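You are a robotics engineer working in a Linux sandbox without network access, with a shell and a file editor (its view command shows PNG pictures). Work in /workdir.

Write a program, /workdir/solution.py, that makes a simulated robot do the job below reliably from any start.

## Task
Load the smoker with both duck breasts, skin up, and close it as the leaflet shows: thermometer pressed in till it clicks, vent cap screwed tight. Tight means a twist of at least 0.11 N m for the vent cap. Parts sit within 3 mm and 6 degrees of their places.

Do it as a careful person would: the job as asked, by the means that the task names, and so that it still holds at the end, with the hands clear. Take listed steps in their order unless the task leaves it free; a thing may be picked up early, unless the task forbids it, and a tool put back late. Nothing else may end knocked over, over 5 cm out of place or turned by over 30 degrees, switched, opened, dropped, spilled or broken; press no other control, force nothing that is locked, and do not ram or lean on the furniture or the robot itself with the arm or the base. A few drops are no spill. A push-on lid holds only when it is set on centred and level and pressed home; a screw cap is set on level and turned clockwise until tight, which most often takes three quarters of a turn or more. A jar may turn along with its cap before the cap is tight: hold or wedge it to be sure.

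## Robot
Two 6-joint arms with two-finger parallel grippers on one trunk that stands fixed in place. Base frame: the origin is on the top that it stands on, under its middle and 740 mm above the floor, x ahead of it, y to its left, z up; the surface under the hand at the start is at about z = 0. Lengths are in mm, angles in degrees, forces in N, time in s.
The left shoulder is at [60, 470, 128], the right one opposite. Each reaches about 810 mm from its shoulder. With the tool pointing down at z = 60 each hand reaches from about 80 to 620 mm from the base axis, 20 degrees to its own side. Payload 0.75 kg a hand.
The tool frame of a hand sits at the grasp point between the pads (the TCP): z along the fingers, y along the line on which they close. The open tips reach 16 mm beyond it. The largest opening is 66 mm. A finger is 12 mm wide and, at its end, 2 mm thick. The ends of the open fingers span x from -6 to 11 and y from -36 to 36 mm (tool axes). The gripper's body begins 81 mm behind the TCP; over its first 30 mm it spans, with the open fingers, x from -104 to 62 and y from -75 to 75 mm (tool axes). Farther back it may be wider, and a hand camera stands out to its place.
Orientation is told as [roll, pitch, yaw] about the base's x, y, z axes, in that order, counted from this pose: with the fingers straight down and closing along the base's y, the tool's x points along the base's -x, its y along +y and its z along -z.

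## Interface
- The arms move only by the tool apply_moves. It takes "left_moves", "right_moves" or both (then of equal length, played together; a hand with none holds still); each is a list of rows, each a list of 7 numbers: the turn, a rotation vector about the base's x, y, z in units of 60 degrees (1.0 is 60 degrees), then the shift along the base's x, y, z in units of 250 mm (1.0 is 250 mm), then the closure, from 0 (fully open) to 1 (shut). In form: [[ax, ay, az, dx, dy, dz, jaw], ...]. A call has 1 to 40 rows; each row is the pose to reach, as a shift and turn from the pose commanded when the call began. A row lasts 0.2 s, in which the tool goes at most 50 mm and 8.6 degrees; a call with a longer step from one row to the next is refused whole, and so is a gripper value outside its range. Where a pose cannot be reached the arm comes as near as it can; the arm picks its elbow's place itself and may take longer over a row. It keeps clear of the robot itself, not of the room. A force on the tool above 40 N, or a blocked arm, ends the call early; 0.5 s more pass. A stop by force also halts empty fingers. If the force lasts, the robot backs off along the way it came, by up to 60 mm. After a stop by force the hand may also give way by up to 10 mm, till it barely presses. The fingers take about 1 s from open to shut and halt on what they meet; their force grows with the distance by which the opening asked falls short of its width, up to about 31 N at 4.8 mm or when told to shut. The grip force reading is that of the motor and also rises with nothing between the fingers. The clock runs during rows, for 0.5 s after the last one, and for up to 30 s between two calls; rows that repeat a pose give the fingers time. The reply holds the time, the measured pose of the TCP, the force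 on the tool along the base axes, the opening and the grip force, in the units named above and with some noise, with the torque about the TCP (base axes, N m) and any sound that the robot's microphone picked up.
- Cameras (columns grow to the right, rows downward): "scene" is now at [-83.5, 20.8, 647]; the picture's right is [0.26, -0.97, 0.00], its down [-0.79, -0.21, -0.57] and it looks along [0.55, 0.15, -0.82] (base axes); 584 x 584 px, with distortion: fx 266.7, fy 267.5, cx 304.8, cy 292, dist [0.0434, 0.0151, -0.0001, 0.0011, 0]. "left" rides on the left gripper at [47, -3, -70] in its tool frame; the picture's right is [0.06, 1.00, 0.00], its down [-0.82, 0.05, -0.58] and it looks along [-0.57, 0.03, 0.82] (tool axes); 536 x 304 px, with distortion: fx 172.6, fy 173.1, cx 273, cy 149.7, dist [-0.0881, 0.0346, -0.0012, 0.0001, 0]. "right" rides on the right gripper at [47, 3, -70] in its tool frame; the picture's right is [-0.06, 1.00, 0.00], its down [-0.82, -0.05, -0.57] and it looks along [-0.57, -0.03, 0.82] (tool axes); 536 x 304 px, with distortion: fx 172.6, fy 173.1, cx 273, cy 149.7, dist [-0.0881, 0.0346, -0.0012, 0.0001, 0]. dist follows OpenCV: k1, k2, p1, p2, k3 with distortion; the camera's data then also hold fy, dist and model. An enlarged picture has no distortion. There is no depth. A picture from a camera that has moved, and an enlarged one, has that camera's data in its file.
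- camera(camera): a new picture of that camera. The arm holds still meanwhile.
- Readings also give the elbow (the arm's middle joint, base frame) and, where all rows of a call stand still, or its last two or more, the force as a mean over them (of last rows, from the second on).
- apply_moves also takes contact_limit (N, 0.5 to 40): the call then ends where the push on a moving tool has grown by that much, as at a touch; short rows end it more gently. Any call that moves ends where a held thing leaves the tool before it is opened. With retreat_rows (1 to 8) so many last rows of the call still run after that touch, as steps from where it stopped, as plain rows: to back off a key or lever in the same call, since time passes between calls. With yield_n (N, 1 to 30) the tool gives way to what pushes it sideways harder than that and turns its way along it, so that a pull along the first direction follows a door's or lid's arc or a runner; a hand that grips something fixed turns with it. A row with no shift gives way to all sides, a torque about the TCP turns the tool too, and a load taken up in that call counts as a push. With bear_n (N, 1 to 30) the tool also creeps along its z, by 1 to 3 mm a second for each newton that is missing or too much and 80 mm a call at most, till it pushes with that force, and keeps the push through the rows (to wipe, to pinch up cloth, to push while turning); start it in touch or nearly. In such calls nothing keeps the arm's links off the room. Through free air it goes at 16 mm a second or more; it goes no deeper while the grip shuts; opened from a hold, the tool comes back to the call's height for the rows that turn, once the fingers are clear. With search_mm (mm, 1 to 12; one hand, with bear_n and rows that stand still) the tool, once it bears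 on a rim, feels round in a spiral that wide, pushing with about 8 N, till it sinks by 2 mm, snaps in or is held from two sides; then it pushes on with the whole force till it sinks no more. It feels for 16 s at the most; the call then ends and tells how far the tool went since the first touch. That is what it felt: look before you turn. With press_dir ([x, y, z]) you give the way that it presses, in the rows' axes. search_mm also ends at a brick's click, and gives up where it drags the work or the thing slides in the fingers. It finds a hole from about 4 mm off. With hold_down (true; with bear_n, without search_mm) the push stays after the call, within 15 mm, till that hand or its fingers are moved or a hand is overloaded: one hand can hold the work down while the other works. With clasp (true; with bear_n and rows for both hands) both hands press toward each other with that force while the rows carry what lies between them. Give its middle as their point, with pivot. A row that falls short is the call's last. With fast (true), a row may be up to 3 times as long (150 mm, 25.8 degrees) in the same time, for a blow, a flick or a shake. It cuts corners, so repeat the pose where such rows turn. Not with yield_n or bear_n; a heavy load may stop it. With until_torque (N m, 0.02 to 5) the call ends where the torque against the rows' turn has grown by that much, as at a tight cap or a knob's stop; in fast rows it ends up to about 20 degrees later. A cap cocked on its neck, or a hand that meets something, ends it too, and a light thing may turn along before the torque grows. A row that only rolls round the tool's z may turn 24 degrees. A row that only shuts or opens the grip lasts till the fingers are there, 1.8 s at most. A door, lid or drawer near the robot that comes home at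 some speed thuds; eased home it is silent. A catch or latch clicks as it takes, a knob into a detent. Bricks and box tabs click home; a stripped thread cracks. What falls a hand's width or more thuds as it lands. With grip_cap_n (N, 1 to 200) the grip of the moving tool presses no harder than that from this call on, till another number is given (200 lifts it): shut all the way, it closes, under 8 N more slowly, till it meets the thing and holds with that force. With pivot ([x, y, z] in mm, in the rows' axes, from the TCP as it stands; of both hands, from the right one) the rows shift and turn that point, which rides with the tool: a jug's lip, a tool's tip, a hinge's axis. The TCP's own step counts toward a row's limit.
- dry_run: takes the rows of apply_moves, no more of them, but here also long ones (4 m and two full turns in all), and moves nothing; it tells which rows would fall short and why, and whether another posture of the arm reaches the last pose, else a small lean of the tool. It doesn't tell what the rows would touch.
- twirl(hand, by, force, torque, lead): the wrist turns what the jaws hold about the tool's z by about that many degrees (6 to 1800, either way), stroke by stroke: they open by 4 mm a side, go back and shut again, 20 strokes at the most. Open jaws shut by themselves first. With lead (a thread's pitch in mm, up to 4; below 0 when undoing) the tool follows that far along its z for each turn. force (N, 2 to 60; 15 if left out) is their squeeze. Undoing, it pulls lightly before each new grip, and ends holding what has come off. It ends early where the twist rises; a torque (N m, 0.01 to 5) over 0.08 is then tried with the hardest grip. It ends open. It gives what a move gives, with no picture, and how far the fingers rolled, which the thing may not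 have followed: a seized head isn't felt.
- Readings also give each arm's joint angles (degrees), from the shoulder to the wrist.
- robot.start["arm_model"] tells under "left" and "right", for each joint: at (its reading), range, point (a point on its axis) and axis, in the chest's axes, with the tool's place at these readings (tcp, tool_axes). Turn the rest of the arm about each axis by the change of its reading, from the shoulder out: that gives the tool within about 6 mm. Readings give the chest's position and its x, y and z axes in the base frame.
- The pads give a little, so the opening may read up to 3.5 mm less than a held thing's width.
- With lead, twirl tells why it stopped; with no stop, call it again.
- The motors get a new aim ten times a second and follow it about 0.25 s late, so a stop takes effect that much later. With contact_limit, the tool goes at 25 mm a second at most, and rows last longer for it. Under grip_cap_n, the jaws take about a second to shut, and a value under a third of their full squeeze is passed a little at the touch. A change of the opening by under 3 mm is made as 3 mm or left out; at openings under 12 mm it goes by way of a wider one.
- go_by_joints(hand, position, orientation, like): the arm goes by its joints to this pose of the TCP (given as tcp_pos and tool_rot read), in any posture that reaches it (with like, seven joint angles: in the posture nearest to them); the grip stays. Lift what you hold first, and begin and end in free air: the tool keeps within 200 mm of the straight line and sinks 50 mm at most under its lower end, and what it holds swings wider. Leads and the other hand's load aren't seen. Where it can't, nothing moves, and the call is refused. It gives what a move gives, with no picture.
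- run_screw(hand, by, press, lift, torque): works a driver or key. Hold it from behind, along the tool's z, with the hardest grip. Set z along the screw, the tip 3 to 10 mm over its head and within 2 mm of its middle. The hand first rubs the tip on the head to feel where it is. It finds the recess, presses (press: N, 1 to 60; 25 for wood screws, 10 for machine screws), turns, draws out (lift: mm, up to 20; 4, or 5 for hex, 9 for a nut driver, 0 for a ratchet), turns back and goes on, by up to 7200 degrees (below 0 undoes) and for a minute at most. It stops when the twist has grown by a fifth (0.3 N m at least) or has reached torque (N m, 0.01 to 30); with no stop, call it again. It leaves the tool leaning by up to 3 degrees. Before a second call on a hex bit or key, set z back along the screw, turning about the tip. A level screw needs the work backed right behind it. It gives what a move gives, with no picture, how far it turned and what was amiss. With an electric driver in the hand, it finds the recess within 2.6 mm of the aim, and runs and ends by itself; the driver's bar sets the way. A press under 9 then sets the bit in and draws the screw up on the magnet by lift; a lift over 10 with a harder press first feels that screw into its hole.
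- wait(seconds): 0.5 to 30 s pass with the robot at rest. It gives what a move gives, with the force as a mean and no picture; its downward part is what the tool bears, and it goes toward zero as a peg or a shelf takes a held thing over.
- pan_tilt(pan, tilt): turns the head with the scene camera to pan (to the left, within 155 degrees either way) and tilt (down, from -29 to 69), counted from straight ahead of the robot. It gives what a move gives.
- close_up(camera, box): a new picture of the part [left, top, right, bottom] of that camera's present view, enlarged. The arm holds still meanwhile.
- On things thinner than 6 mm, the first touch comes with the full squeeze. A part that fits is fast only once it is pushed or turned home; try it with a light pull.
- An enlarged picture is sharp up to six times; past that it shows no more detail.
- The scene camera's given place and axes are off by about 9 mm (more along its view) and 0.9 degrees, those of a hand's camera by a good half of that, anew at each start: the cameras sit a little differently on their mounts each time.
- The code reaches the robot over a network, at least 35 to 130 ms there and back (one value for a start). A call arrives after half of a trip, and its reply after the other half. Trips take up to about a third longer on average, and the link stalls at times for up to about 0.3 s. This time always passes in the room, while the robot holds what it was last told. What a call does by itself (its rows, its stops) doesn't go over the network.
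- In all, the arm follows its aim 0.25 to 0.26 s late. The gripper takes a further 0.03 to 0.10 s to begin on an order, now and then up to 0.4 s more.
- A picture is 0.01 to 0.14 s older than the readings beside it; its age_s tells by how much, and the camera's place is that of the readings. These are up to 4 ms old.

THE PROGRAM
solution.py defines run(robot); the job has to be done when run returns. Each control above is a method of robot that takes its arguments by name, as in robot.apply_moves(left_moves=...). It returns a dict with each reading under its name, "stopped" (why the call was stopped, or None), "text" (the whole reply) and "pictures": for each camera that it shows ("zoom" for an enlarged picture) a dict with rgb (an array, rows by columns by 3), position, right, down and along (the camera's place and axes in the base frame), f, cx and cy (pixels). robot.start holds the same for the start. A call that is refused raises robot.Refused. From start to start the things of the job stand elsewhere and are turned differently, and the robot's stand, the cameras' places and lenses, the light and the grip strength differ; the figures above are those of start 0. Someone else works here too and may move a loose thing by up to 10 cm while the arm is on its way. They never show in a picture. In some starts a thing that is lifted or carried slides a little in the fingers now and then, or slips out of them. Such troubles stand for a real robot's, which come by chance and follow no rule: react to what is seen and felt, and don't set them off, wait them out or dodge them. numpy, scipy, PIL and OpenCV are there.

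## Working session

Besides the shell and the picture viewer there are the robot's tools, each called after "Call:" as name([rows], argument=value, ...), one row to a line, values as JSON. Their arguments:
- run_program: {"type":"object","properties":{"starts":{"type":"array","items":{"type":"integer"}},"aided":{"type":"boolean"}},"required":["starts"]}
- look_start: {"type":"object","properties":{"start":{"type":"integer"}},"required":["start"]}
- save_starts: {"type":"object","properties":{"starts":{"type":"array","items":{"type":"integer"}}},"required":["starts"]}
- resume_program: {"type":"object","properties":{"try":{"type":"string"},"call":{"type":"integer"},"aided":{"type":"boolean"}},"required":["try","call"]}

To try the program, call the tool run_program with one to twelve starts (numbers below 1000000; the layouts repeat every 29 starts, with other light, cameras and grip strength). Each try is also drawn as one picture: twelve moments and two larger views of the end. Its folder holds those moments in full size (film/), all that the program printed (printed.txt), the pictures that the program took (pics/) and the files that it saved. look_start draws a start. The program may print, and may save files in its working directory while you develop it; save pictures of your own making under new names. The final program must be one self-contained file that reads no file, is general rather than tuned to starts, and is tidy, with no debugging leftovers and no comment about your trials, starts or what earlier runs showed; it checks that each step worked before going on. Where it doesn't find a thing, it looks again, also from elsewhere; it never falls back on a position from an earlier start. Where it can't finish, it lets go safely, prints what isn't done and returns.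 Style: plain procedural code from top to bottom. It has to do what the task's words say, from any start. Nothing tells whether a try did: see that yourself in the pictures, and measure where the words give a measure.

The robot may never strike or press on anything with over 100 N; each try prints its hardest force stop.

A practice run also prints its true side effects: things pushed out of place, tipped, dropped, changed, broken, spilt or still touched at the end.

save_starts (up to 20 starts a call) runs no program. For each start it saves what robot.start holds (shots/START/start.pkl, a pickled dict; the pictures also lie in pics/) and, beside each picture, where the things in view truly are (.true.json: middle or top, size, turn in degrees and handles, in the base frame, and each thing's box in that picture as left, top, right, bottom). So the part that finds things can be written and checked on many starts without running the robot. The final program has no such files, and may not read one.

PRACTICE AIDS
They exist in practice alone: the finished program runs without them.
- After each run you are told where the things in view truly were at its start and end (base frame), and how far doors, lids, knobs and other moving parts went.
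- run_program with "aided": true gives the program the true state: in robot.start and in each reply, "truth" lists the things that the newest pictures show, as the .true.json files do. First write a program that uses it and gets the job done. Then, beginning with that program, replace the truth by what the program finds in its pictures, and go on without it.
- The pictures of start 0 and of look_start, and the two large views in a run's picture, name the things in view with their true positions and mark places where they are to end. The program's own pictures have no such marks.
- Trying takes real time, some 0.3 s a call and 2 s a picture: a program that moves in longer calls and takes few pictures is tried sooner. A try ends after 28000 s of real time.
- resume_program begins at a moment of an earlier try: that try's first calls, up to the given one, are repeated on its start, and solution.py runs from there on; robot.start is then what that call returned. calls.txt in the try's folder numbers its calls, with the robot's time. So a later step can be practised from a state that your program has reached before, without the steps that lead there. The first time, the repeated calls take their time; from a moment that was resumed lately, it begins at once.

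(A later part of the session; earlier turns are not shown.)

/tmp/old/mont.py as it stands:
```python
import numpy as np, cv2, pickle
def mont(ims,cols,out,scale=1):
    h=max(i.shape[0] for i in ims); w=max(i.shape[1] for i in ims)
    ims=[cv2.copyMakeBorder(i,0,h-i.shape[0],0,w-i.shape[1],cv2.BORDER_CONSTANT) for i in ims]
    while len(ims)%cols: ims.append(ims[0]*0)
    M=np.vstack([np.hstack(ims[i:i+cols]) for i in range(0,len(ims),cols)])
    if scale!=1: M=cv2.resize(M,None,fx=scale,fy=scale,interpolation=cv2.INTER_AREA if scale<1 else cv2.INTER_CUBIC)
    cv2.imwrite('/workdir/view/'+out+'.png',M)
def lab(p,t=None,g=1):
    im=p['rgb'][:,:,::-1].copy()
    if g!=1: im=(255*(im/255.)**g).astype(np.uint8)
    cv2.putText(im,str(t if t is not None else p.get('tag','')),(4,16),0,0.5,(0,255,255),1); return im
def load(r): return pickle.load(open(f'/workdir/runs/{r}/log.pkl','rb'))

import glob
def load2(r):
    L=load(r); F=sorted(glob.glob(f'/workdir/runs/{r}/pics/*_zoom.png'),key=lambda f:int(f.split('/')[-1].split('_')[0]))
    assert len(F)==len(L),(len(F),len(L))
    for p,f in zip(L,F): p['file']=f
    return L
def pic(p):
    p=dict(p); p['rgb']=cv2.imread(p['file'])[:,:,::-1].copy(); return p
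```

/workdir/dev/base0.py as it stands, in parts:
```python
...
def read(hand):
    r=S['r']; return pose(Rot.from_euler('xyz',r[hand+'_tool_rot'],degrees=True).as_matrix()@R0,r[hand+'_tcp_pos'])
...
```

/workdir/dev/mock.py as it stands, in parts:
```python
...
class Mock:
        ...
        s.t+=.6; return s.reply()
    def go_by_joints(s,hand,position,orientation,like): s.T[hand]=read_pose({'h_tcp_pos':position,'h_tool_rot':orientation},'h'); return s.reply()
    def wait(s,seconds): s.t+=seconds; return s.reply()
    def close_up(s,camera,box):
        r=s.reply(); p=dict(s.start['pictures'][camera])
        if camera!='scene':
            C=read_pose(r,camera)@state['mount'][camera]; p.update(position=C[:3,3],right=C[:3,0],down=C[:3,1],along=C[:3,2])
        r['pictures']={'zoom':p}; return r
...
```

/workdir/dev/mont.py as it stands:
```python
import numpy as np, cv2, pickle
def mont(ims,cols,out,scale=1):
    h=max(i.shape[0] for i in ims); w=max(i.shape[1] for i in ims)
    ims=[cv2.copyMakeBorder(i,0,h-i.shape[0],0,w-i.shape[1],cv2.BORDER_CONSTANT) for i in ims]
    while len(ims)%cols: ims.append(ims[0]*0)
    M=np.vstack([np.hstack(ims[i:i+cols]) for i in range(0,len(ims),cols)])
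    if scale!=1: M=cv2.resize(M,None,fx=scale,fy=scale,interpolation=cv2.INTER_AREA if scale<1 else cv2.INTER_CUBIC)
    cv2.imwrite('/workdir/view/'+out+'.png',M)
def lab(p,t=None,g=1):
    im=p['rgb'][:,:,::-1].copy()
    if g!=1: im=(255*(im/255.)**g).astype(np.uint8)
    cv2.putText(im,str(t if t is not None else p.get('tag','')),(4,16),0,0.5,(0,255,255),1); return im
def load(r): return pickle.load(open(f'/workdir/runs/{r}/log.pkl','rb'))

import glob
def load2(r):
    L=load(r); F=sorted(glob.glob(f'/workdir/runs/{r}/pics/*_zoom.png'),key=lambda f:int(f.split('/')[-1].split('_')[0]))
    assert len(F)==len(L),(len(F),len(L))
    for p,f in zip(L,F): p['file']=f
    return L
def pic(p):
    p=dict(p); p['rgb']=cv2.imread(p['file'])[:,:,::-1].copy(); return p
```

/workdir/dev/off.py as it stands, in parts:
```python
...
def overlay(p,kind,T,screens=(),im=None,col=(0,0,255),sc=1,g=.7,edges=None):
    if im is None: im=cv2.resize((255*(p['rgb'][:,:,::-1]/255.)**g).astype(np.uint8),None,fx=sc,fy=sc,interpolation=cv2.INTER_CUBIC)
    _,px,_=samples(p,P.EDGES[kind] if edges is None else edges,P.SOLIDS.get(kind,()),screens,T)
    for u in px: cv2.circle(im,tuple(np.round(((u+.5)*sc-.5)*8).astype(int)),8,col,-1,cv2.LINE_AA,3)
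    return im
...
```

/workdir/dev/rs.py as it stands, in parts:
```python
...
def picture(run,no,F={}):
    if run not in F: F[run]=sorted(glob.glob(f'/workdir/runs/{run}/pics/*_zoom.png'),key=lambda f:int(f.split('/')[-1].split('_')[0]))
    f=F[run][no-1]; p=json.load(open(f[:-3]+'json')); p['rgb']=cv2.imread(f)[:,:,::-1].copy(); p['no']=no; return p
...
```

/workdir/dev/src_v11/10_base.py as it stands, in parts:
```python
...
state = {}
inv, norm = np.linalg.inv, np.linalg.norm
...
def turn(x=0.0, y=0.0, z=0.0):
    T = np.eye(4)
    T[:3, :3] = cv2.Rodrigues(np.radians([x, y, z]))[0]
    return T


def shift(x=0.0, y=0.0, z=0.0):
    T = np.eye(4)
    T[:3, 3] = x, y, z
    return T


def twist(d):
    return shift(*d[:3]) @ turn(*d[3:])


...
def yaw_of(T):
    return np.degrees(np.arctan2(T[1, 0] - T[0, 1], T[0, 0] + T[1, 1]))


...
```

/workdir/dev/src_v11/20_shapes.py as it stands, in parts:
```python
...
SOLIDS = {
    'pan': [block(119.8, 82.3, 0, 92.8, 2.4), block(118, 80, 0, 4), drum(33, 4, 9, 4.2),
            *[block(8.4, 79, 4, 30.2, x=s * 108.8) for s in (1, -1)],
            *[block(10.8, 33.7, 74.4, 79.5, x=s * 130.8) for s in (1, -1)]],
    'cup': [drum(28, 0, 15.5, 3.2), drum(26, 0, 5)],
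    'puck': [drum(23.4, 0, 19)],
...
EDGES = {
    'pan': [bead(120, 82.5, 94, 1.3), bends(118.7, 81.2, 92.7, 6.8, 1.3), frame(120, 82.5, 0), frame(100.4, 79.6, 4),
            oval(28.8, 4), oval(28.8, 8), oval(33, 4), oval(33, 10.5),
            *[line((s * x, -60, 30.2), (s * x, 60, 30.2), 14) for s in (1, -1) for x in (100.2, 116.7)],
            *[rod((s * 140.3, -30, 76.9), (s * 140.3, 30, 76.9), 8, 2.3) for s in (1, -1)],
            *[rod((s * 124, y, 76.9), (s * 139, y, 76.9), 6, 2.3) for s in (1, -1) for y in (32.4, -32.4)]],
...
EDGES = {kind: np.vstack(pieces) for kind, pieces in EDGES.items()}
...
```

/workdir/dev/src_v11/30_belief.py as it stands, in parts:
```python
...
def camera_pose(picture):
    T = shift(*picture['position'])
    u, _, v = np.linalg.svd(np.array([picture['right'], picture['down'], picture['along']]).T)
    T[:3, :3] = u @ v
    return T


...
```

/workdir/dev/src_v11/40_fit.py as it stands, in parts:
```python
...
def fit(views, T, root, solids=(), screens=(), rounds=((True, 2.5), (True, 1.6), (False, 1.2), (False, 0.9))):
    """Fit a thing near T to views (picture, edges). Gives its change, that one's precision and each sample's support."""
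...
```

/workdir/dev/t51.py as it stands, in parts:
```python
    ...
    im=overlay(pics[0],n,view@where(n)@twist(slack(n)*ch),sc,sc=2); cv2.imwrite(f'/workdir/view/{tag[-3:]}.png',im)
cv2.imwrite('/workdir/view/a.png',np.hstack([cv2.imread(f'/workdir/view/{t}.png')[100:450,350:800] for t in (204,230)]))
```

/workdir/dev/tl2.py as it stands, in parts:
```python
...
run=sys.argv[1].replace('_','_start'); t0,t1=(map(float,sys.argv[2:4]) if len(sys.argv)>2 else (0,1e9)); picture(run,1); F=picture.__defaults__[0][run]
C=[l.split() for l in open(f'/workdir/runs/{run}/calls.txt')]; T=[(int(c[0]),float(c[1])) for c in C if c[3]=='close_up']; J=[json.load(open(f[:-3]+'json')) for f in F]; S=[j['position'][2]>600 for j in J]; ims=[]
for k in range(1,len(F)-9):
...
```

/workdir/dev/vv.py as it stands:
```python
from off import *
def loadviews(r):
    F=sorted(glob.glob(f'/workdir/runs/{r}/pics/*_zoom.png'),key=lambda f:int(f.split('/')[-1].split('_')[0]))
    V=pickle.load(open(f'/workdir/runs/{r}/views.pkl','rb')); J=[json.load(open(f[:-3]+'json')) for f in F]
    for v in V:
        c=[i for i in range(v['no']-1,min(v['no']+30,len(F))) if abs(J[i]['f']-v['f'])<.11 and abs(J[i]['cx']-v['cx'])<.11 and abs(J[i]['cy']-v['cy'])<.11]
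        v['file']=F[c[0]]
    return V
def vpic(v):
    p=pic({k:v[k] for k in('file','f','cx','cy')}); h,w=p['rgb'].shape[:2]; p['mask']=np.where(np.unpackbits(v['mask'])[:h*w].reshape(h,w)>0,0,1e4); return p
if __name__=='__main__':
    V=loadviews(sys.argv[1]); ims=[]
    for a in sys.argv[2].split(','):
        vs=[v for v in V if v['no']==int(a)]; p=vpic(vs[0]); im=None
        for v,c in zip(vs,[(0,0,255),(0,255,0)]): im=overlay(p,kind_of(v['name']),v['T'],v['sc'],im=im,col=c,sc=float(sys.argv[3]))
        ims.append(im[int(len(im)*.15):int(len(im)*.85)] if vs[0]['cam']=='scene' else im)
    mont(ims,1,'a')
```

View /workdir/view/f0.png

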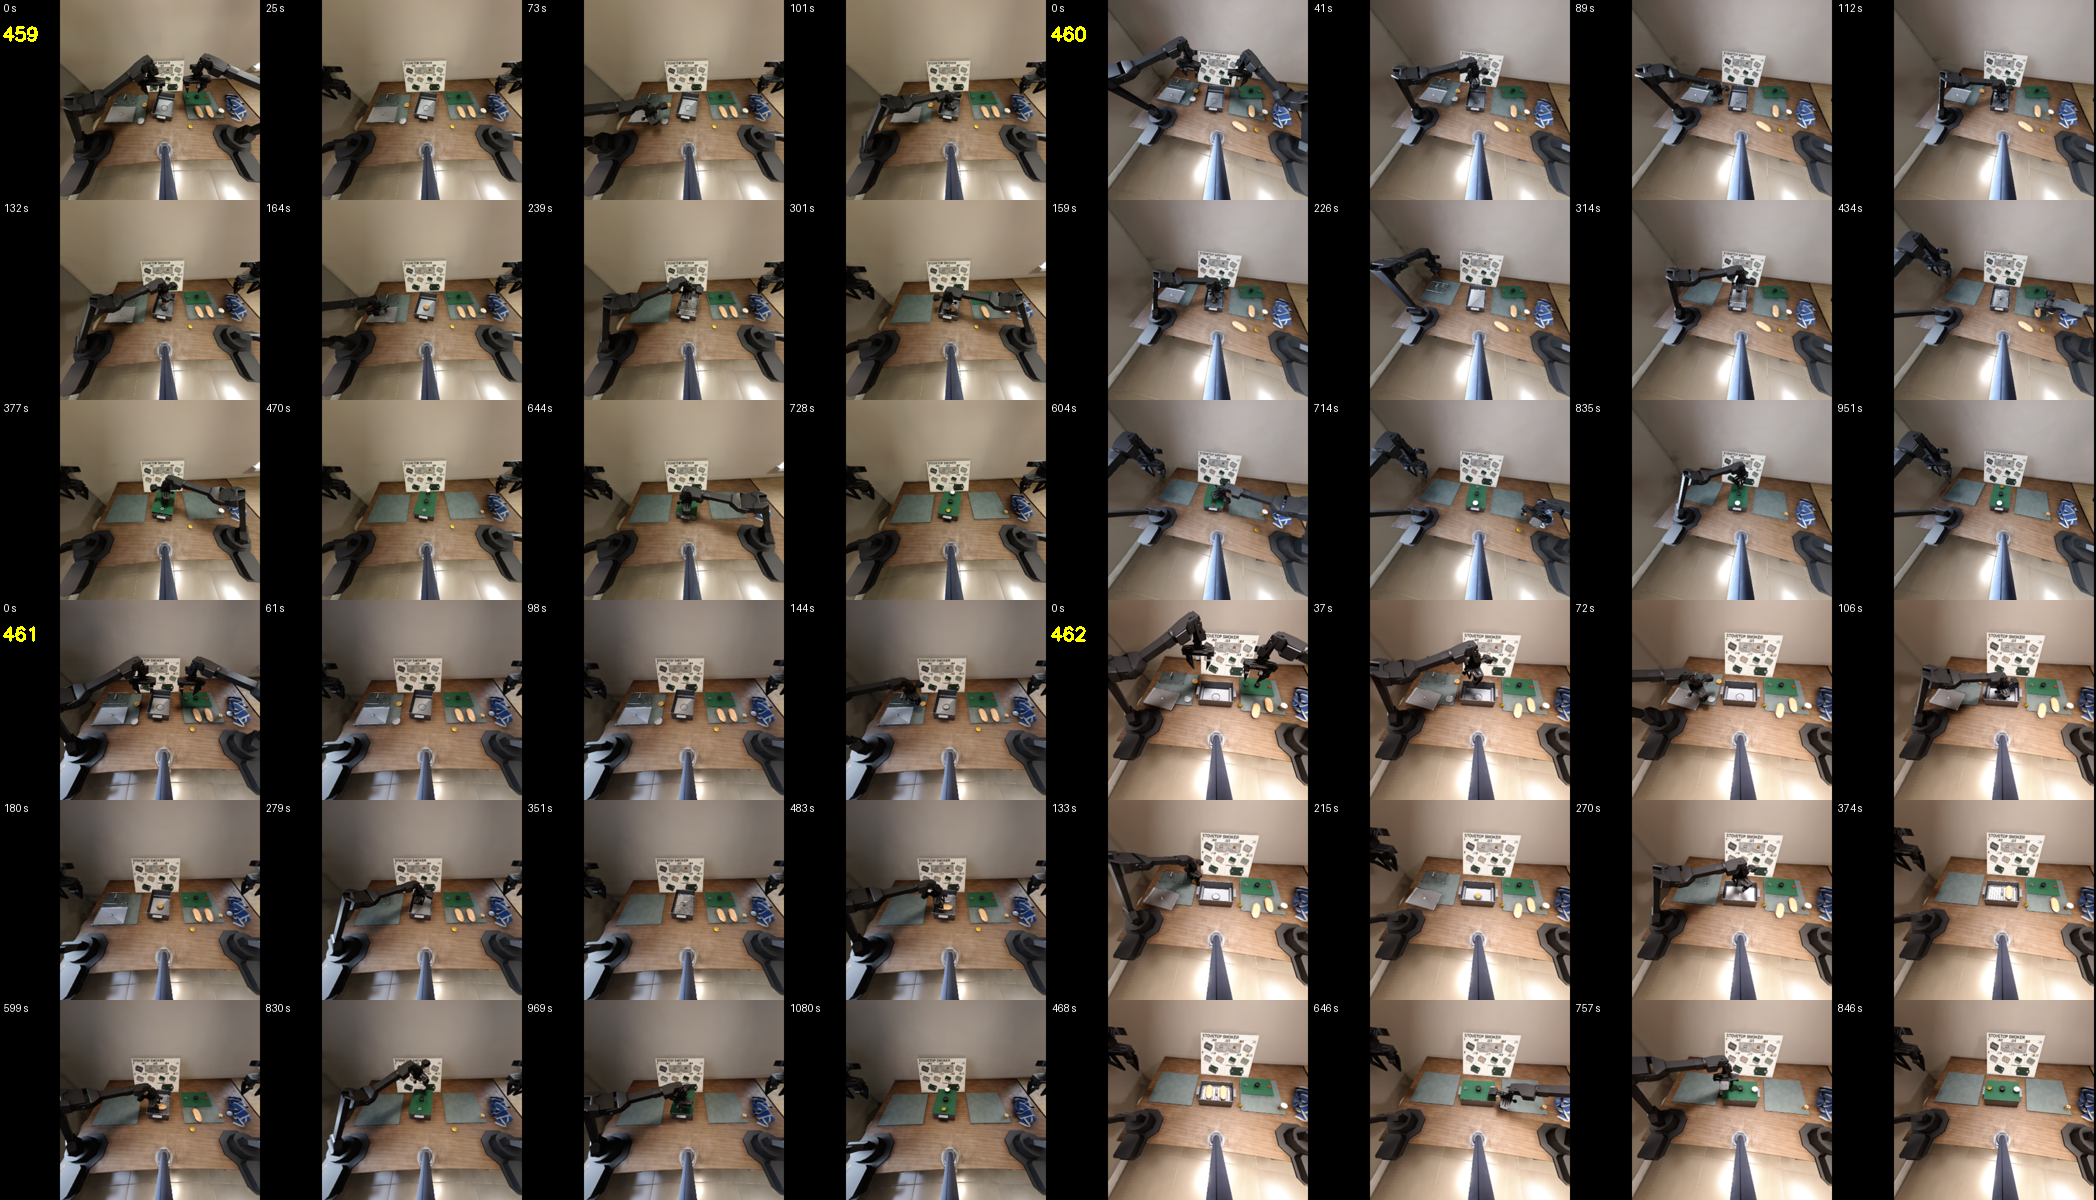

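```bash
cd /workdir/dev; cat off.py | head -60; for t in t37 t38 t39; do echo "--- $t"; cat $t.py; done; grep -n "level\|TRUE\|SEATED\|IN_PLACE" ../runs/038_start1011/log.txt | head -40
```

```text
# offline helpers
import os; os.environ['OMP_NUM_THREADS']=os.environ['OPENBLAS_NUM_THREADS']='1'
import sys,pickle,time,types,glob,json
import numpy as np, cv2
import prog as P
from prog import *
from mont import mont,lab,load,load2,pic
np.set_printoptions(precision=1,suppress=True,linewidth=200)
NAMES={'smoker pan':'pan','steel cup':'cup','oak chip puck':'puck','drip tray':'tray','wire rack':'rack','duck breast':'duck','smoker lid':'lid','dial thermometer':'thermometer','vent cap':'cap'}
def truepose(t,az=None):
    R=turn(z=t['yaw'])
    if t['tilt']>170: R=R@turn(x=180)
    return shift(*t['centre'])@R@shift(z=-t['size'][2]/2)
def truths(tr):
    out={}
    for t in tr:
        n=NAMES.get(t['name'])
        if n=='duck': n='duck2' if 'duck1' in out else 'duck1'
        if n: out[n]=t
    return out
def overlay(p,kind,T,screens=(),im=None,col=(0,0,255),sc=1,g=.7,edges=None):
    if im is None: im=cv2.resize((255*(p['rgb'][:,:,::-1]/255.)**g).astype(np.uint8),None,fx=sc,fy=sc,interpolation=cv2.INTER_CUBIC)
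    _,px,_=samples(p,P.EDGES[kind] if edges is None else edges,P.SOLIDS.get(kind,()),screens,T)
    for u in px: cv2.circle(im,tuple(np.round(((u+.5)*sc-.5)*8).astype(int)),8,col,-1,cv2.LINE_AA,3)
    return im
def fake(run):
    s=int(run.split('start')[1]); 
    st=pickle.load(open(f'/workdir/shots/{s%29}/start.pkl','rb'))
    for c in('scene','left','right'):
        j=json.load(open(sorted(glob.glob(f'/workdir/runs/*_start{s}/pics/000_{c}.json'))[0])); st['pictures'][c].update({k:j[k] for k in('f','cx','cy') if k in j})
    begin(types.SimpleNamespace(start=st)); return st
def enter(p):
    state['reply']=p['r']
    for h in HANDS: note_joints(h,joints(h,read_pose(p['r'],h)))
    if p['cam']=='scene': state['head']=camera_pose(p)
    else: note_joints(p['cam'],joints(p['cam'],camera_pose(p)@inv(state['mount'][p['cam']])))
def plot(panels,out='a',W=1200,H=170,grid=0.5):
    ims=[]
    for series in panels:
        im=np.full((H,W,3),255,np.uint8); al=np.concatenate([np.ravel(s) for s in series]); lo,hi=np.nanmin(al),np.nanmax(al); lo-=.05*(hi-lo)+1e-6; hi+=.05*(hi-lo)
        Y=lambda v:int(H-(v-lo)/(hi-lo)*H)
        for g in np.arange(np.ceil(lo/grid)*grid,hi,grid): cv2.line(im,(0,Y(g)),(W,Y(g)),(220,220,220)); cv2.putText(im,f'{g:.1f}',(0,Y(g)),0,.35,(0,0,0))
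        for s,c in zip(series,[(0,0,0),(0,0,255),(255,0,0),(0,160,0),(200,0,200),(0,150,200)]):
            pts=np.array([(30+(W-40)*i//max(len(s)-1,1),Y(v)) for i,v in enumerate(s)]); cv2.polylines(im,[pts],False,c,1,cv2.LINE_AA)
            for q in pts: cv2.circle(im,tuple(q),2,c,-1)
        im[-1]=0; ims.append(im)
    cv2.imwrite(f'/workdir/view/{out}.png',np.vstack(ims))
--- t37
# consecutive landings of the same part
import glob,re,numpy as np
for d in sorted(sum((glob.glob(f'/workdir/runs/{p}_start*') for p in ('026','027','028','030')),[])):
    try: L=open(d+'/log.txt').read().split('\n')
    except: continue
    S={}
    for i,l in enumerate(L):
        w=l.split()
        if len(w)>3 and w[1]=='SEATED' and w[2][:4] in('tray','rack','duck'):
            n=w[2]; c=[(np.array(m.split()[3:5],float),np.array(m.split('believed')[1].split()[:2],float)) for m in L[i+1:i+3] if ' TRUE '+n[:4] in m]
            offs=[m for m in L[max(i-40,0):i] if ' off '+n in m]
            if not c: continue
            t,b=min(c,key=lambda x:np.linalg.norm(x[0]-x[1]))
            S.setdefault(n,[]).append(f"T{t} B{b} {w[4][0]}")
    for n,s in S.items():
        if len(s)>1: print(d.split('/')[-1],n,' | '.join(s))
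--- t38
from t32 import *
from multiprocessing import Pool
S=[2,2,.3,.2,.2,1.5]
def one(i):
    e=D[i]
    return [e['bel'],fresh(e,'scene',[1.5,1.5,.3,.1,.1,.5],S),fresh(e,'scene',[1.5,1.5,1,.3,.3,.5],S),fresh(e,'hand',[1.5,1.5,1,.3,.3,.5],S),e['true'],e['seat']]
if __name__=='__main__':
    with Pool(os.cpu_count()) as p: R=np.array(p.map(one,range(len(D))))
    pickle.dump(R,open('fresh.pkl','wb'))
    K=np.array([kind_of(e['name']) for e in D])
    for k in UNGUIDED:
        E=R[K==k][:,:4]-R[K==k][:,4:5]; print(k,len(E))
        for t,w in dict(B=[1,0,0,0],H=[0,1,0,0],H2=[0,0,1,0],N=[0,0,0,1],HN=[0,.5,0,.5],H2N=[0,0,.5,.5],BH2=[.5,0,.5,0],BH2N=[1/3,0,1/3,1/3],BHHN=[.25,0,.5,.25],HHN=[0,0,.67,.33]).items():
            X=np.einsum('j,ijk->ik',w,E); print(f'  {t:6s} rms',np.sqrt((X**2).mean(0)),'worst',np.sort(norm(X,axis=1))[-4:])
--- t39
from vv import *
np.set_printoptions(precision=2)
R=[]
for d in sorted(sum((glob.glob(f'/workdir/runs/{p}_start*') for p in ('026','027','028','030')),[])):
    try: L=open(d+'/log.txt').read().split('\n')
    except: continue
    for i,l in enumerate(L):
        w=l.split()
        if len(w)>3 and w[1]=='SEATED' and w[2][:4]=='duck':
            c=[(np.array(m.split()[3:5],float),np.array(m.split('believed')[1].split()[:2],float),float(m.split('yaw ')[1].split()[0])) for m in L[i+1:i+3] if ' TRUE duck' in m]
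            if not c: continue
            t,b,y=min(c,key=lambda x:norm(x[0]-x[1]))
            if norm(t-b)<5: R.append((int(d.split('start')[1])%29,*(turn(z=-y)[:2,:2]@(b-t)),y,*(b-t)))
R=np.array(R); print('own frame mean',R[:,1:3].mean(0),'sd',R[:,1:3].std(0)); print('pan frame',R[:,4:].mean(0),R[:,4:].std(0))
for s in (0,1):
    m=(abs(R[:,3])>90)==s; print(s,m.sum(),R[m,1:3].mean(0),R[m,1:3].std(0), ((R[m,3]+90)%180-90).mean())
print(R[np.argsort(-abs(R[:,2]))[:12]])
82:[101] IN_PLACE cup True cpu 24
83:[101] SEATED cup left True cpu 24
84:[101] TRUE cup -1.0 0.1 4.0 yaw -168 tilt 0 | believed -0.7 0.2 3.2 tilt 1
137:[142] IN_PLACE puck True cpu 29
138:[142] SEATED puck left True cpu 29
139:[142] TRUE puck 0.9 -1.1 9.5 yaw 177 tilt 0 | believed 0.1 -0.9 9.1 tilt 1
182:[178]   level left tray 1.0 -2.3
189:[183]   level scene tray 1.1 -1.1
194:[183] IN_PLACE tray True cpu 34
195:[183] SEATED tray left True cpu 34
196:[183] TRUE tray 0.8 -2.1 30.5 yaw 180 tilt 0 | believed 1.2 -1.5 30.4 tilt 0
239:[224]   level left rack 0.7 1.2
246:[230]   level scene rack 0.5 -1.5
251:[230] IN_PLACE rack True cpu 40
252:[230] SEATED rack left True cpu 40
253:[230] TRUE rack -0.2 -2.0 34.0 yaw 180 tilt 0 | believed 0.8 -0.4 34.4 tilt 0
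261:[230]   level scene tray 1.2 -1.3
266:[230] IN_PLACE tray True cpu 40
303:[267]   level right duck1 -48.5 -1.4
310:[274]   level scene duck1 -49.0 -1.3
315:[274] IN_PLACE duck1 True cpu 44
316:[274] SEATED duck1 right True cpu 44
317:[274] TRUE duck2 -49.4 -2.7 62.0 yaw 1 tilt 0 | believed -48.8 -1.3 62.0 tilt 0
325:[274]   level scene rack -0.1 -1.2
330:[274] IN_PLACE rack True cpu 44
372:[310]   level left duck2 50.2 -1.5
379:[315]   level scene duck2 50.6 -0.6
384:[315] IN_PLACE duck2 True cpu 48
385:[315] SEATED duck2 left True cpu 48
386:[315] TRUE duck1 50.1 -1.4 62.0 yaw -179 tilt 0 | believed 50.5 -0.8 62.0 tilt 0
387:[315] TRUE duck2 -49.4 -2.7 62.0 yaw 1 tilt 0 | believed 50.5 -0.8 62.0 tilt 0
395:[315]   level scene rack -0.3 -1.4
400:[315] IN_PLACE rack True cpu 48
407:[315]   level scene duck1 -49.0 -1.4
412:[315] IN_PLACE duck1 True cpu 49
466:[389] IN_PLACE lid True cpu 58
467:[389] SEATED lid right True cpu 58
468:[389] TRUE lid -1.0 0.1 87.5 yaw -0 tilt 0 | believed -0.5 0.4 86.4 tilt 0
517:[438] IN_PLACE thermometer True cpu 66
518:[438] SEATED thermometer right True cpu 66
```

```bash
cd /workdir/dev; cat t32.py; echo ---; cat t31.py | head -60; cat > t54.py <<'E'
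import glob,numpy as np
np.set_printoptions(precision=2,suppress=True,linewidth=200)
R={}
for d in sorted(sum((glob.glob(f'/workdir/runs/{p}_start*') for p in ('038','039')),[])):
    try: L=open(d+'/log.txt').read().split('\n')
    except: continue
    for i,l in enumerate(L):
        w=l.split()
        if len(w)>3 and w[1]=='SEATED' and w[2][:4] in('tray','rack','duck'):
            n=w[2]; c=[(np.array(m.split()[3:5],float),np.array(m.split('believed')[1].split()[:2],float)) for m in L[i+1:i+3] if ' TRUE '+n[:4] in m]
            if not c: continue
            t,b=min(c,key=lambda x:np.linalg.norm(x[0]-x[1]))
            lv={('s' if m.split()[2]=='scene' else 'h'):np.array(m.split()[4:6],float) for m in L[max(i-14,0):i] if ' level ' in m and len(m.split())>5 and m.split()[3]==n}
            if np.linalg.norm(t-b)<5 and len(lv)==2: R.setdefault(n[:4],[]).append([b-t,lv['s']-t,lv['h']-t,t-[50*np.sign(t[0])*(n[:4]=='duck'),0]])
for k,v in R.items():
    v=np.array(v); print(k,len(v))
    for j,n in enumerate(('believed-true','scene-true','hand-true','true')): print('  ',n,v[:,j].mean(0),v[:,j].std(0))
E
python t54.py
```

```text
from vv import *
D=pickle.load(open('seatings.pkl','rb')); np.set_printoptions(precision=2)
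def fresh(e,cam,pan_slack,slack,edges=None):
    vp,vn=e[cam]; p=vpic(vp); k=kind_of(e['name']); state['random']=np.random.default_rng(0); Tp=vp['T']
    if pan_slack is not None:
        root=np.diag(pan_slack); c,_,s=fit([(p,P.EDGES['pan'])],Tp,root,SOLIDS['pan'],vp['sc']); Tp=Tp@twist(root@c)
    rel=inv(vp['T'])@vn['T']; T=Tp@shift(*rel[:2,3],SEATS[k][2])@turn(z=yaw_of(rel)); root=np.diag(slack)
    c,_,s=fit([(p,P.EDGES[k] if edges is None else edges)],T,root,SOLIDS[k],vn['sc']); return (inv(Tp)@T@twist(root@c))[:2,3]
def score(tag,k,f):
    E=np.array([f(e)-e['true'] for e in D if kind_of(e['name'])==k]); n=np.sort(norm(E,axis=1))
    print(f'{k:5s}{tag:28s} rms',np.sqrt((E**2).mean(0)),'worst',n[-4:],flush=True); return E
if __name__=='__main__':
  for k in sys.argv[1:]:
    score('online',k,lambda e:e['bel'])
    S=[2,2,.3,.2,.2,1.5]
    a=score('head',k,lambda e:fresh(e,'scene',None,S))
    b=score('head+pan',k,lambda e:fresh(e,'scene',[1.5,1.5,.3,.1,.1,.5],S))
    score('head+pan free',k,lambda e:fresh(e,'scene',[2,2,2,.5,.5,.5],S))
    c=score('hand',k,lambda e:fresh(e,'hand',None,S))
    d=score('hand+pan',k,lambda e:fresh(e,'hand',[1.5,1.5,1,.3,.3,.5],S))
    for t,E in (('head&hand',(a+c)/2),('both+pan',(b+d)/2)): print(f'{k:5s}{t:28s} rms',np.sqrt((E**2).mean(0)),'worst',np.sort(norm(E,axis=1))[-4:])
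---
# data set: the last head picture (and hand picture) of each seating, with the truth
from vv import *
D=[]
for d in sorted(sum((glob.glob(f'/workdir/runs/{p}_start*') for p in ('026','027','028','030')),[])):
    if not os.path.exists(d+'/views.pkl') or not os.path.exists(d+'/pics'): continue
    r=d.split('/')[-1]; L=open(d+'/log.txt').read().split('\n')
    try: V=loadviews(r)
    except Exception as e: print(r,'skip',e); continue
    for i,l in enumerate(L):
        w=l.split()
        if len(w)>3 and w[1]=='SEATED' and kind_of(w[2]) in UNGUIDED:
            n=w[2]; c=[(np.array(m.split()[3:5],float),np.array(m.split('believed')[1].split()[:2],float)) for m in L[i+1:i+3] if ' TRUE '+n[:4] in m]
            if not c: continue
            t,b=min(c,key=lambda x:norm(x[0]-x[1])); s=np.array([50*np.sign(t[0])*('duck' in n),0])
            if norm(t-s)>6: continue
            nos={cam:[int(m.split('see#')[1].split()[0]) for m in L[max(i-22,0):i] if 'see#' in m and m.split()[3]==n and (m.split()[2]=='s')==(cam=='scene')] for cam in('scene','hand')}
            e=dict(run=r,name=n,true=t,bel=b,seat=s)
            for cam in nos:
                vs={v['name']:v for v in V if nos[cam] and v['no']==nos[cam][-1]}
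                if n in vs and 'pan' in vs: e[cam]=vs['pan'],vs[n]
            if 'scene' in e and 'hand' in e: D.append(e)
pickle.dump(D,open('seatings.pkl','wb')); print(len(D),{k:sum(kind_of(e['name'])==k for e in D) for k in UNGUIDED})
tray 19
   believed-true [-0.11 -0.28] [0.42 0.67]
   scene-true [ 0.   -0.17] [0.42 0.77]
   hand-true [-0.26 -0.53] [0.55 0.62]
   true [ 0.31 -0.38] [1.1  1.26]
rack 13
   believed-true [0.48 0.1 ] [0.35 0.71]
   scene-true [0.37 0.  ] [0.41 0.66]
   hand-true [0.44 0.14] [0.44 1.1 ]
   true [-0.21 -0.36] [0.63 0.89]
duck 27
   believed-true [ 0.1  -0.02] [0.43 0.63]
   scene-true [0.07 0.07] [0.45 0.76]
   hand-true [ 0.05 -0.24] [0.6  0.73]
   true [-0.09 -0.38] [0.79 1.24]
```

```bash
cd /workdir/dev; cat > t55.py <<'E'
# offline: places of the pan's contents in the head's close-ups of an unlogged run
from rs import *
np.set_printoptions(precision=1)
def scene_pics(run):
    C=[l.split() for l in open(f'/workdir/runs/{run}/calls.txt') if 'close_up' in l]
    picture(run,1); F=picture.__defaults__[0][run]; out=[]
    for k,(c,f) in enumerate(zip(C,F)):
        j=json.load(open(f[:-3]+'json'))
        if j['position'][2]>600: out.append((k+1,float(c[1]),j['f'],j['cx'],j['cy']))
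    return out
if __name__=='__main__':
    run=sys.argv[1].replace('_','_start'); t0,t1=map(float,sys.argv[2:4])
    for o in scene_pics(run):
        if t0<=o[1]<=t1: print('#%d t%.0f f%.0f c%.0f,%.0f'%o,end=' | ')
E
python t55.py 043_470 530 1080 | fold -w 230; ls ../runs/043_start470/pics | head -5; cat ../runs/043_start470/pics/$(ls ../runs/043_start470/pics | grep zoom.json | sed -n 20p)
```

```text
#231 t540 f1381 c534,515 | #232 t540 f1381 c534,515 | #233 t540 f1381 c534,515 | #234 t541 f794 c808,404 | #235 t541 f791 c497,404 | #236 t541 f790 c160,404 | #237 t541 f793 c-166,404 | #238 t541 f801 c815,70 | #239 t541 f792 c497
,71 | #240 t542 f789 c160,72 | #241 t542 f800 c-170,70 | #242 t542 f1381 c534,515 | #243 t542 f1568 c-105,584 | #244 t542 f1747 c1326,863 | #245 t543 f1704 c-57,321 | #246 t543 f1731 c-337,18 | #247 t543 f1724 c5,-190 | #248 t544 
f1735 c-678,361 | #249 t547 f1708 c593,524 | #250 t547 f1381 c534,515 | #251 t548 f1708 c593,524 | #257 t562 f1347 c526,517 | #259 t564 f1353 c530,518 | #261 t567 f1381 c534,515 | #263 t571 f1381 c534,515 | #265 t574 f1381 c534,51
5 | #268 t584 f1381 c534,515 | #269 t584 f1381 c534,515 | #270 t584 f1381 c534,515 | #271 t585 f790 c804,405 | #272 t585 f787 c496,405 | #273 t585 f788 c160,405 | #274 t585 f789 c-164,405 | #275 t585 f801 c815,70 | #276 t585 f792 
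c497,71 | #277 t586 f789 c160,72 | #278 t586 f800 c-170,70 | #279 t586 f1747 c1326,863 | #285 t605 f1337 c527,517 | #287 t606 f1347 c526,517 | #289 t615 f1381 c534,515 | #291 t618 f1381 c534,515 | #293 t624 f1381 c534,515 | #295 t
627 f1381 c534,515 | #298 t637 f1381 c534,515 | #299 t638 f1381 c534,515 | #300 t638 f1381 c534,515 | #301 t638 f794 c808,404 | #302 t638 f791 c497,404 | #303 t638 f790 c160,404 | #304 t639 f793 c-166,404 | #305 t639 f797 c811,67 
| #306 t639 f792 c497,67 | #307 t639 f789 c160,68 | #308 t639 f796 c-168,67 | #309 t639 f1381 c534,515 | #310 t640 f1568 c-105,584 | #311 t640 f1704 c-57,321 | #312 t640 f1731 c-337,18 | #313 t640 f1724 c5,-190 | #314 t641 f1735 c
-678,361 | #315 t644 f1708 c593,554 | #316 t644 f1381 c534,515 | #317 t645 f1381 c534,515 | #318 t645 f1381 c534,515 | #319 t646 f1381 c534,515 | #320 t646 f1381 c534,515 | #321 t646 f1381 c534,515 | #322 t646 f1708 c593,554 | #32
8 t667 f1321 c305,126 | #330 t669 f1388 c306,94 | #331 t681 f794 c808,404 | #332 t681 f791 c497,404 | #333 t681 f790 c160,404 | #334 t681 f793 c-166,404 | #335 t682 f801 c815,67 | #336 t682 f792 c497,68 | #337 t682 f789 c160,70 | 
#338 t682 f800 c-170,67 | #339 t682 f1704 c595,536 | #343 t706 f794 c808,404 | #344 t706 f791 c497,404 | #345 t706 f790 c160,404 | #346 t706 f793 c-166,404 | #347 t707 f801 c815,67 | #348 t707 f792 c497,68 | #349 t707 f789 c160,70
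 | #350 t707 f800 c-170,67 | #351 t707 f1381 c534,515 | #352 t708 f1568 c-105,584 | #353 t708 f1411 c306,86 | #354 t708 f1704 c-57,321 | #355 t708 f1731 c-337,18 | #356 t709 f1724 c5,-190 | #357 t709 f1735 c-678,361 | #358 t739 f1
703 c577,550 | #365 t760 f1326 c522,518 | #367 t764 f1332 c526,519 | #369 t772 f1381 c534,515 | #371 t774 f1381 c534,515 | #373 t781 f1381 c534,515 | #376 t791 f1381 c534,515 | #377 t792 f1381 c534,515 | #378 t792 f1381 c534,515 |
 #379 t792 f794 c808,404 | #380 t792 f791 c497,404 | #381 t792 f790 c160,404 | #382 t793 f793 c-166,404 | #383 t793 f801 c815,67 | #384 t793 f792 c497,68 | #385 t793 f789 c160,70 | #386 t793 f800 c-170,67 | #387 t793 f1412 c301,86
 | #393 t814 f1347 c526,517 | #395 t815 f1347 c526,517 | #397 t819 f1381 c534,515 | #399 t821 f1381 c534,515 | #402 t832 f1381 c534,515 | #403 t832 f1381 c534,515 | #404 t832 f1381 c534,515 | #405 t833 f1381 c534,515 | #406 t833 f
1381 c534,515 | #407 t833 f1381 c534,515 | #408 t834 f794 c808,404 | #409 t834 f791 c497,404 | #410 t834 f790 c160,404 | #411 t834 f793 c-166,404 | #412 t834 f797 c811,70 | #413 t835 f792 c497,70 | #414 t835 f789 c160,71 | #415 t8
35 f796 c-168,69 | #416 t835 f1704 c-57,321 | #419 t869 f794 c808,404 | #420 t869 f791 c497,404 | #421 t869 f790 c160,404 | #422 t870 f793 c-166,404 | #423 t870 f797 c811,70 | #424 t870 f792 c497,70 | #425 t870 f789 c160,71 | #426
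 t870 f796 c-168,69 | #427 t870 f1381 c534,515 | #428 t870 f1568 c-105,584 | #429 t871 f1731 c-337,18 | #430 t871 f1724 c5,-190 | #431 t871 f1735 c-678,361 | #432 t873 f1722 c5,361 | #433 t873 f1704 c8,357 | #439 t895 f1381 c534,5
15 | #441 t898 f1381 c534,515 | #443 t900 f1381 c534,515 | #445 t902 f1381 c534,515 | #448 t912 f1381 c534,515 | #449 t912 f1381 c534,515 | #450 t913 f1381 c534,515 | #451 t913 f794 c808,404 | #452 t913 f791 c497,404 | #453 t913 f
790 c160,404 | #454 t914 f793 c-166,404 | #455 t914 f801 c815,67 | #456 t914 f792 c497,68 | #457 t914 f789 c160,70 | #458 t914 f800 c-170,67 | #459 t914 f1381 c534,515 | #460 t914 f1568 c-105,584 | #461 t915 f1731 c-337,18 | #462 
t915 f1724 c5,-190 | #463 t915 f1735 c-678,361 | #464 t917 f1719 c570,517 | #465 t918 f1381 c534,515 | #466 t918 f1381 c534,515 | #467 t918 f1381 c534,515 | #468 t919 f1381 c534,515 | #469 t919 f1381 c534,515 | #470 t919 f1381 c53
4,515 | #471 t920 f794 c808,404 | #472 t920 f791 c497,404 | #473 t920 f790 c160,404 | #474 t920 f793 c-166,404 | #475 t920 f801 c815,67 | #476 t920 f792 c497,68 | #477 t920 f789 c160,70 | #478 t921 f800 c-170,67 | #479 t921 f1731 
c-337,18 | #485 t943 f1708 c144,42 | #487 t946 f1701 c154,25 | #488 t950 f1710 c150,12 | #494 t974 f1381 c534,515 | #496 t975 f1381 c534,515 | #498 t982 f1381 c534,515 | #500 t985 f1381 c534,515 | #503 t994 f1381 c534,515 | #504 t
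994 f1381 c534,515 | #505 t994 f1381 c534,515 | #506 t995 f1381 c534,515 | #507 t995 f1381 c534,515 | #508 t995 f1381 c534,515 | #509 t996 f1381 c534,515 | #510 t996 f1381 c534,515 | #511 t996 f1381 c534,515 | #512 t997 f794 c808,
404 | #513 t997 f791 c497,404 | #514 t997 f790 c160,404 | #515 t997 f793 c-166,404 | #516 t997 f800 c814,72 | #517 t997 f792 c497,74 | #518 t998 f789 c160,75 | #519 t998 f799 c-170,72 | #520 t998 f1568 c-105,584 | #526 t1020 f1114
 c15,66 | #528 t1022 f1176 c18,49 | #529 t1027 f1200 c20,38 | #535 t1056 f1276 c520,520 | #537 t1059 f1286 c520,520 | #539 t1062 f1316 c523,518 | #541 t1065 f1347 c526,517 | #543 t1077 f1353 c530,518 | #544 t1077 f794 c808,404 | #
545 t1078 f791 c497,404 | #546 t1078 f790 c160,404 | #547 t1078 f793 c-166,404 | #548 t1078 f796 c810,75 | #549 t1078 f792 c497,75 | #550 t1078 f789 c160,76 | #551 t1078 f796 c-168,75 | 000_left.json
000_left.png
000_right.json
000_right.png
000_scene.json
{"position": [-89.8, 11.9, 638.8], "right": [0.1671, -0.9859, 0.0], "down": [-0.8648, -0.1465, -0.4802], "along": [0.4734, 0.0802, -0.8772], "f": 1746.8, "cx": 1323.7, "cy": 863.2, "age_s": 0.028}
```

```bash
cd /workdir/dev; cat > t56.py <<'E'
# offline: fit pan and contents in given head close-ups.  t56.py RUN_START panx pany yaw no...
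from rs import *
np.set_printoptions(precision=1)
def contents(run,no,pan,names):
    p=picture(run,no); state['random']=np.random.default_rng(0); T=inv(camera_pose(p))@pan
    S={'tray':(0,30.4),'rack':(0,34.4),'duckA':(50,62),'duckB':(-50,62)}
    def scr(T,skip): return [(SOLIDS[n[:4]],T@shift(S[n][0],0,S[n][1])) for n in names if n!=skip]+([(SOLIDS['pan'],T)] if skip!='pan' else [])
    for sp in ([10,10,8,1,1,4],[3,3,3,.5,.5,1],[1.5,1.5,1,.3,.3,.5]):
        c,_,s=fit([(p,EDGES['pan'])],T,np.diag(sp),SOLIDS['pan'],scr(T,'pan')); T=T@twist(sp*c)
    out=f'#{no} pan q{s.mean():.2f} {(camera_pose(p)@T)[:2,3]} {yaw_of(camera_pose(p)@T):.1f}'; im=overlay(p,'pan',T,scr(T,'pan'))
    for n in names:
        k=n[:4]; sp=np.array([2.5,2.5,.3,.2,.2,2]); A=T@shift(S[n][0],0,S[n][1])
        c,_,s=fit([(p,EDGES[k])],A,np.diag(sp),SOLIDS[k],scr(T,n)); B=A@twist(sp*c); d=inv(A)@B
        out+=f' | {n} {d[:2,3]} {yaw_of(d):.1f} q{s.mean() if len(s) else 0:.2f}'; im=overlay(p,k,B,scr(T,n),im=im,col=(0,255,0))
    print(out); return im
if __name__=='__main__':
    run=sys.argv[1].replace('_','_start'); x,y,yaw=map(float,sys.argv[2:5]); ims=[]
    for a in sys.argv[5:]:
        no,n=a.split(':'); ims.append(contents(run,int(no),shift(x,y)@turn(z=yaw),[{'t':'tray','r':'rack','A':'duckA','B':'duckB'}[c] for c in n]))
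    while len(ims)%3: ims.append(0*ims[0])
    cv2.imwrite('/workdir/view/a.png',np.vstack([np.hstack(ims[i:i+3]) for i in range(0,len(ims),3)][-2:]))
E
python t56.py 043_470 337 217 34 231:t 268:t 298:tr 316:tr 319:tr 351:t 376:t 402:tr 427:tr 448:trB 465:trB 503:trAB 511:trAB
```

```text
#231 pan q0.69 [329.4 211.9] 34.4 | tray [-3.6  0.3] -0.0 q0.61
#268 pan q0.69 [328.7 211.5] 34.4 | tray [ 0.7 -0.3] 0.1 q0.59
#298 pan q0.68 [328.9 211.8] 34.4 | tray [ 3.  -0.3] 0.2 q0.69 | rack [-1.2 -0. ] -0.0 q0.66
#316 pan q0.69 [328.9 211.8] 34.4 | tray [ 3.  -0.3] 0.2 q0.69 | rack [-1.2 -0. ] -0.0 q0.66
#319 pan q0.69 [328.9 211.8] 34.4 | tray [ 2.9 -0.3] 0.2 q0.69 | rack [-1.2 -0. ] -0.0 q0.66
#351 pan q0.70 [329.3 211.8] 34.4 | tray [ 3.3 -0.3] -0.0 q0.64
#376 pan q0.69 [329.3 211.8] 34.4 | tray [-2.4  0.4] -0.0 q0.60
#402 pan q0.69 [329.2 211.9] 34.4 | tray [-1.4  0.5] 0.0 q0.68 | rack [-2.1  0.6] -0.1 q0.70
#427 pan q0.68 [329.2 211.9] 34.4 | tray [-1.4  0.5] 0.0 q0.68 | rack [-2.2  0.6] -0.2 q0.70
#448 pan q0.67 [329.5 211.9] 34.4 | tray [-1.2  0.5] -0.0 q0.70 | rack [-2.7  0.7] -0.2 q0.74 | duckB [-2.1  1.3] 1.9 q0.66
#465 pan q0.67 [329.4 211.8] 34.4 | tray [-1.2  0.5] 0.0 q0.69 | rack [-2.7  0.7] -0.1 q0.74 | duckB [-2.1  1.3] 1.9 q0.66
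#503 pan q0.67 [329.6 211.9] 34.4 | tray [1.7 0.5] 0.0 q0.67 | rack [-1.6  0.7] -0.2 q0.66 | duckA [-1.5  0.6] 1.6 q0.53 | duckB [-2.1  1.4] 1.9 q0.65
#511 pan q0.67 [329.5 211.8] 34.4 | tray [1.7 0.5] 0.0 q0.66 | rack [-1.6  0.7] -0.2 q0.66 | duckA [-1.5  0.4] 1.7 q0.54 | duckB [-2.1  1.4] 1.8 q0.64
```

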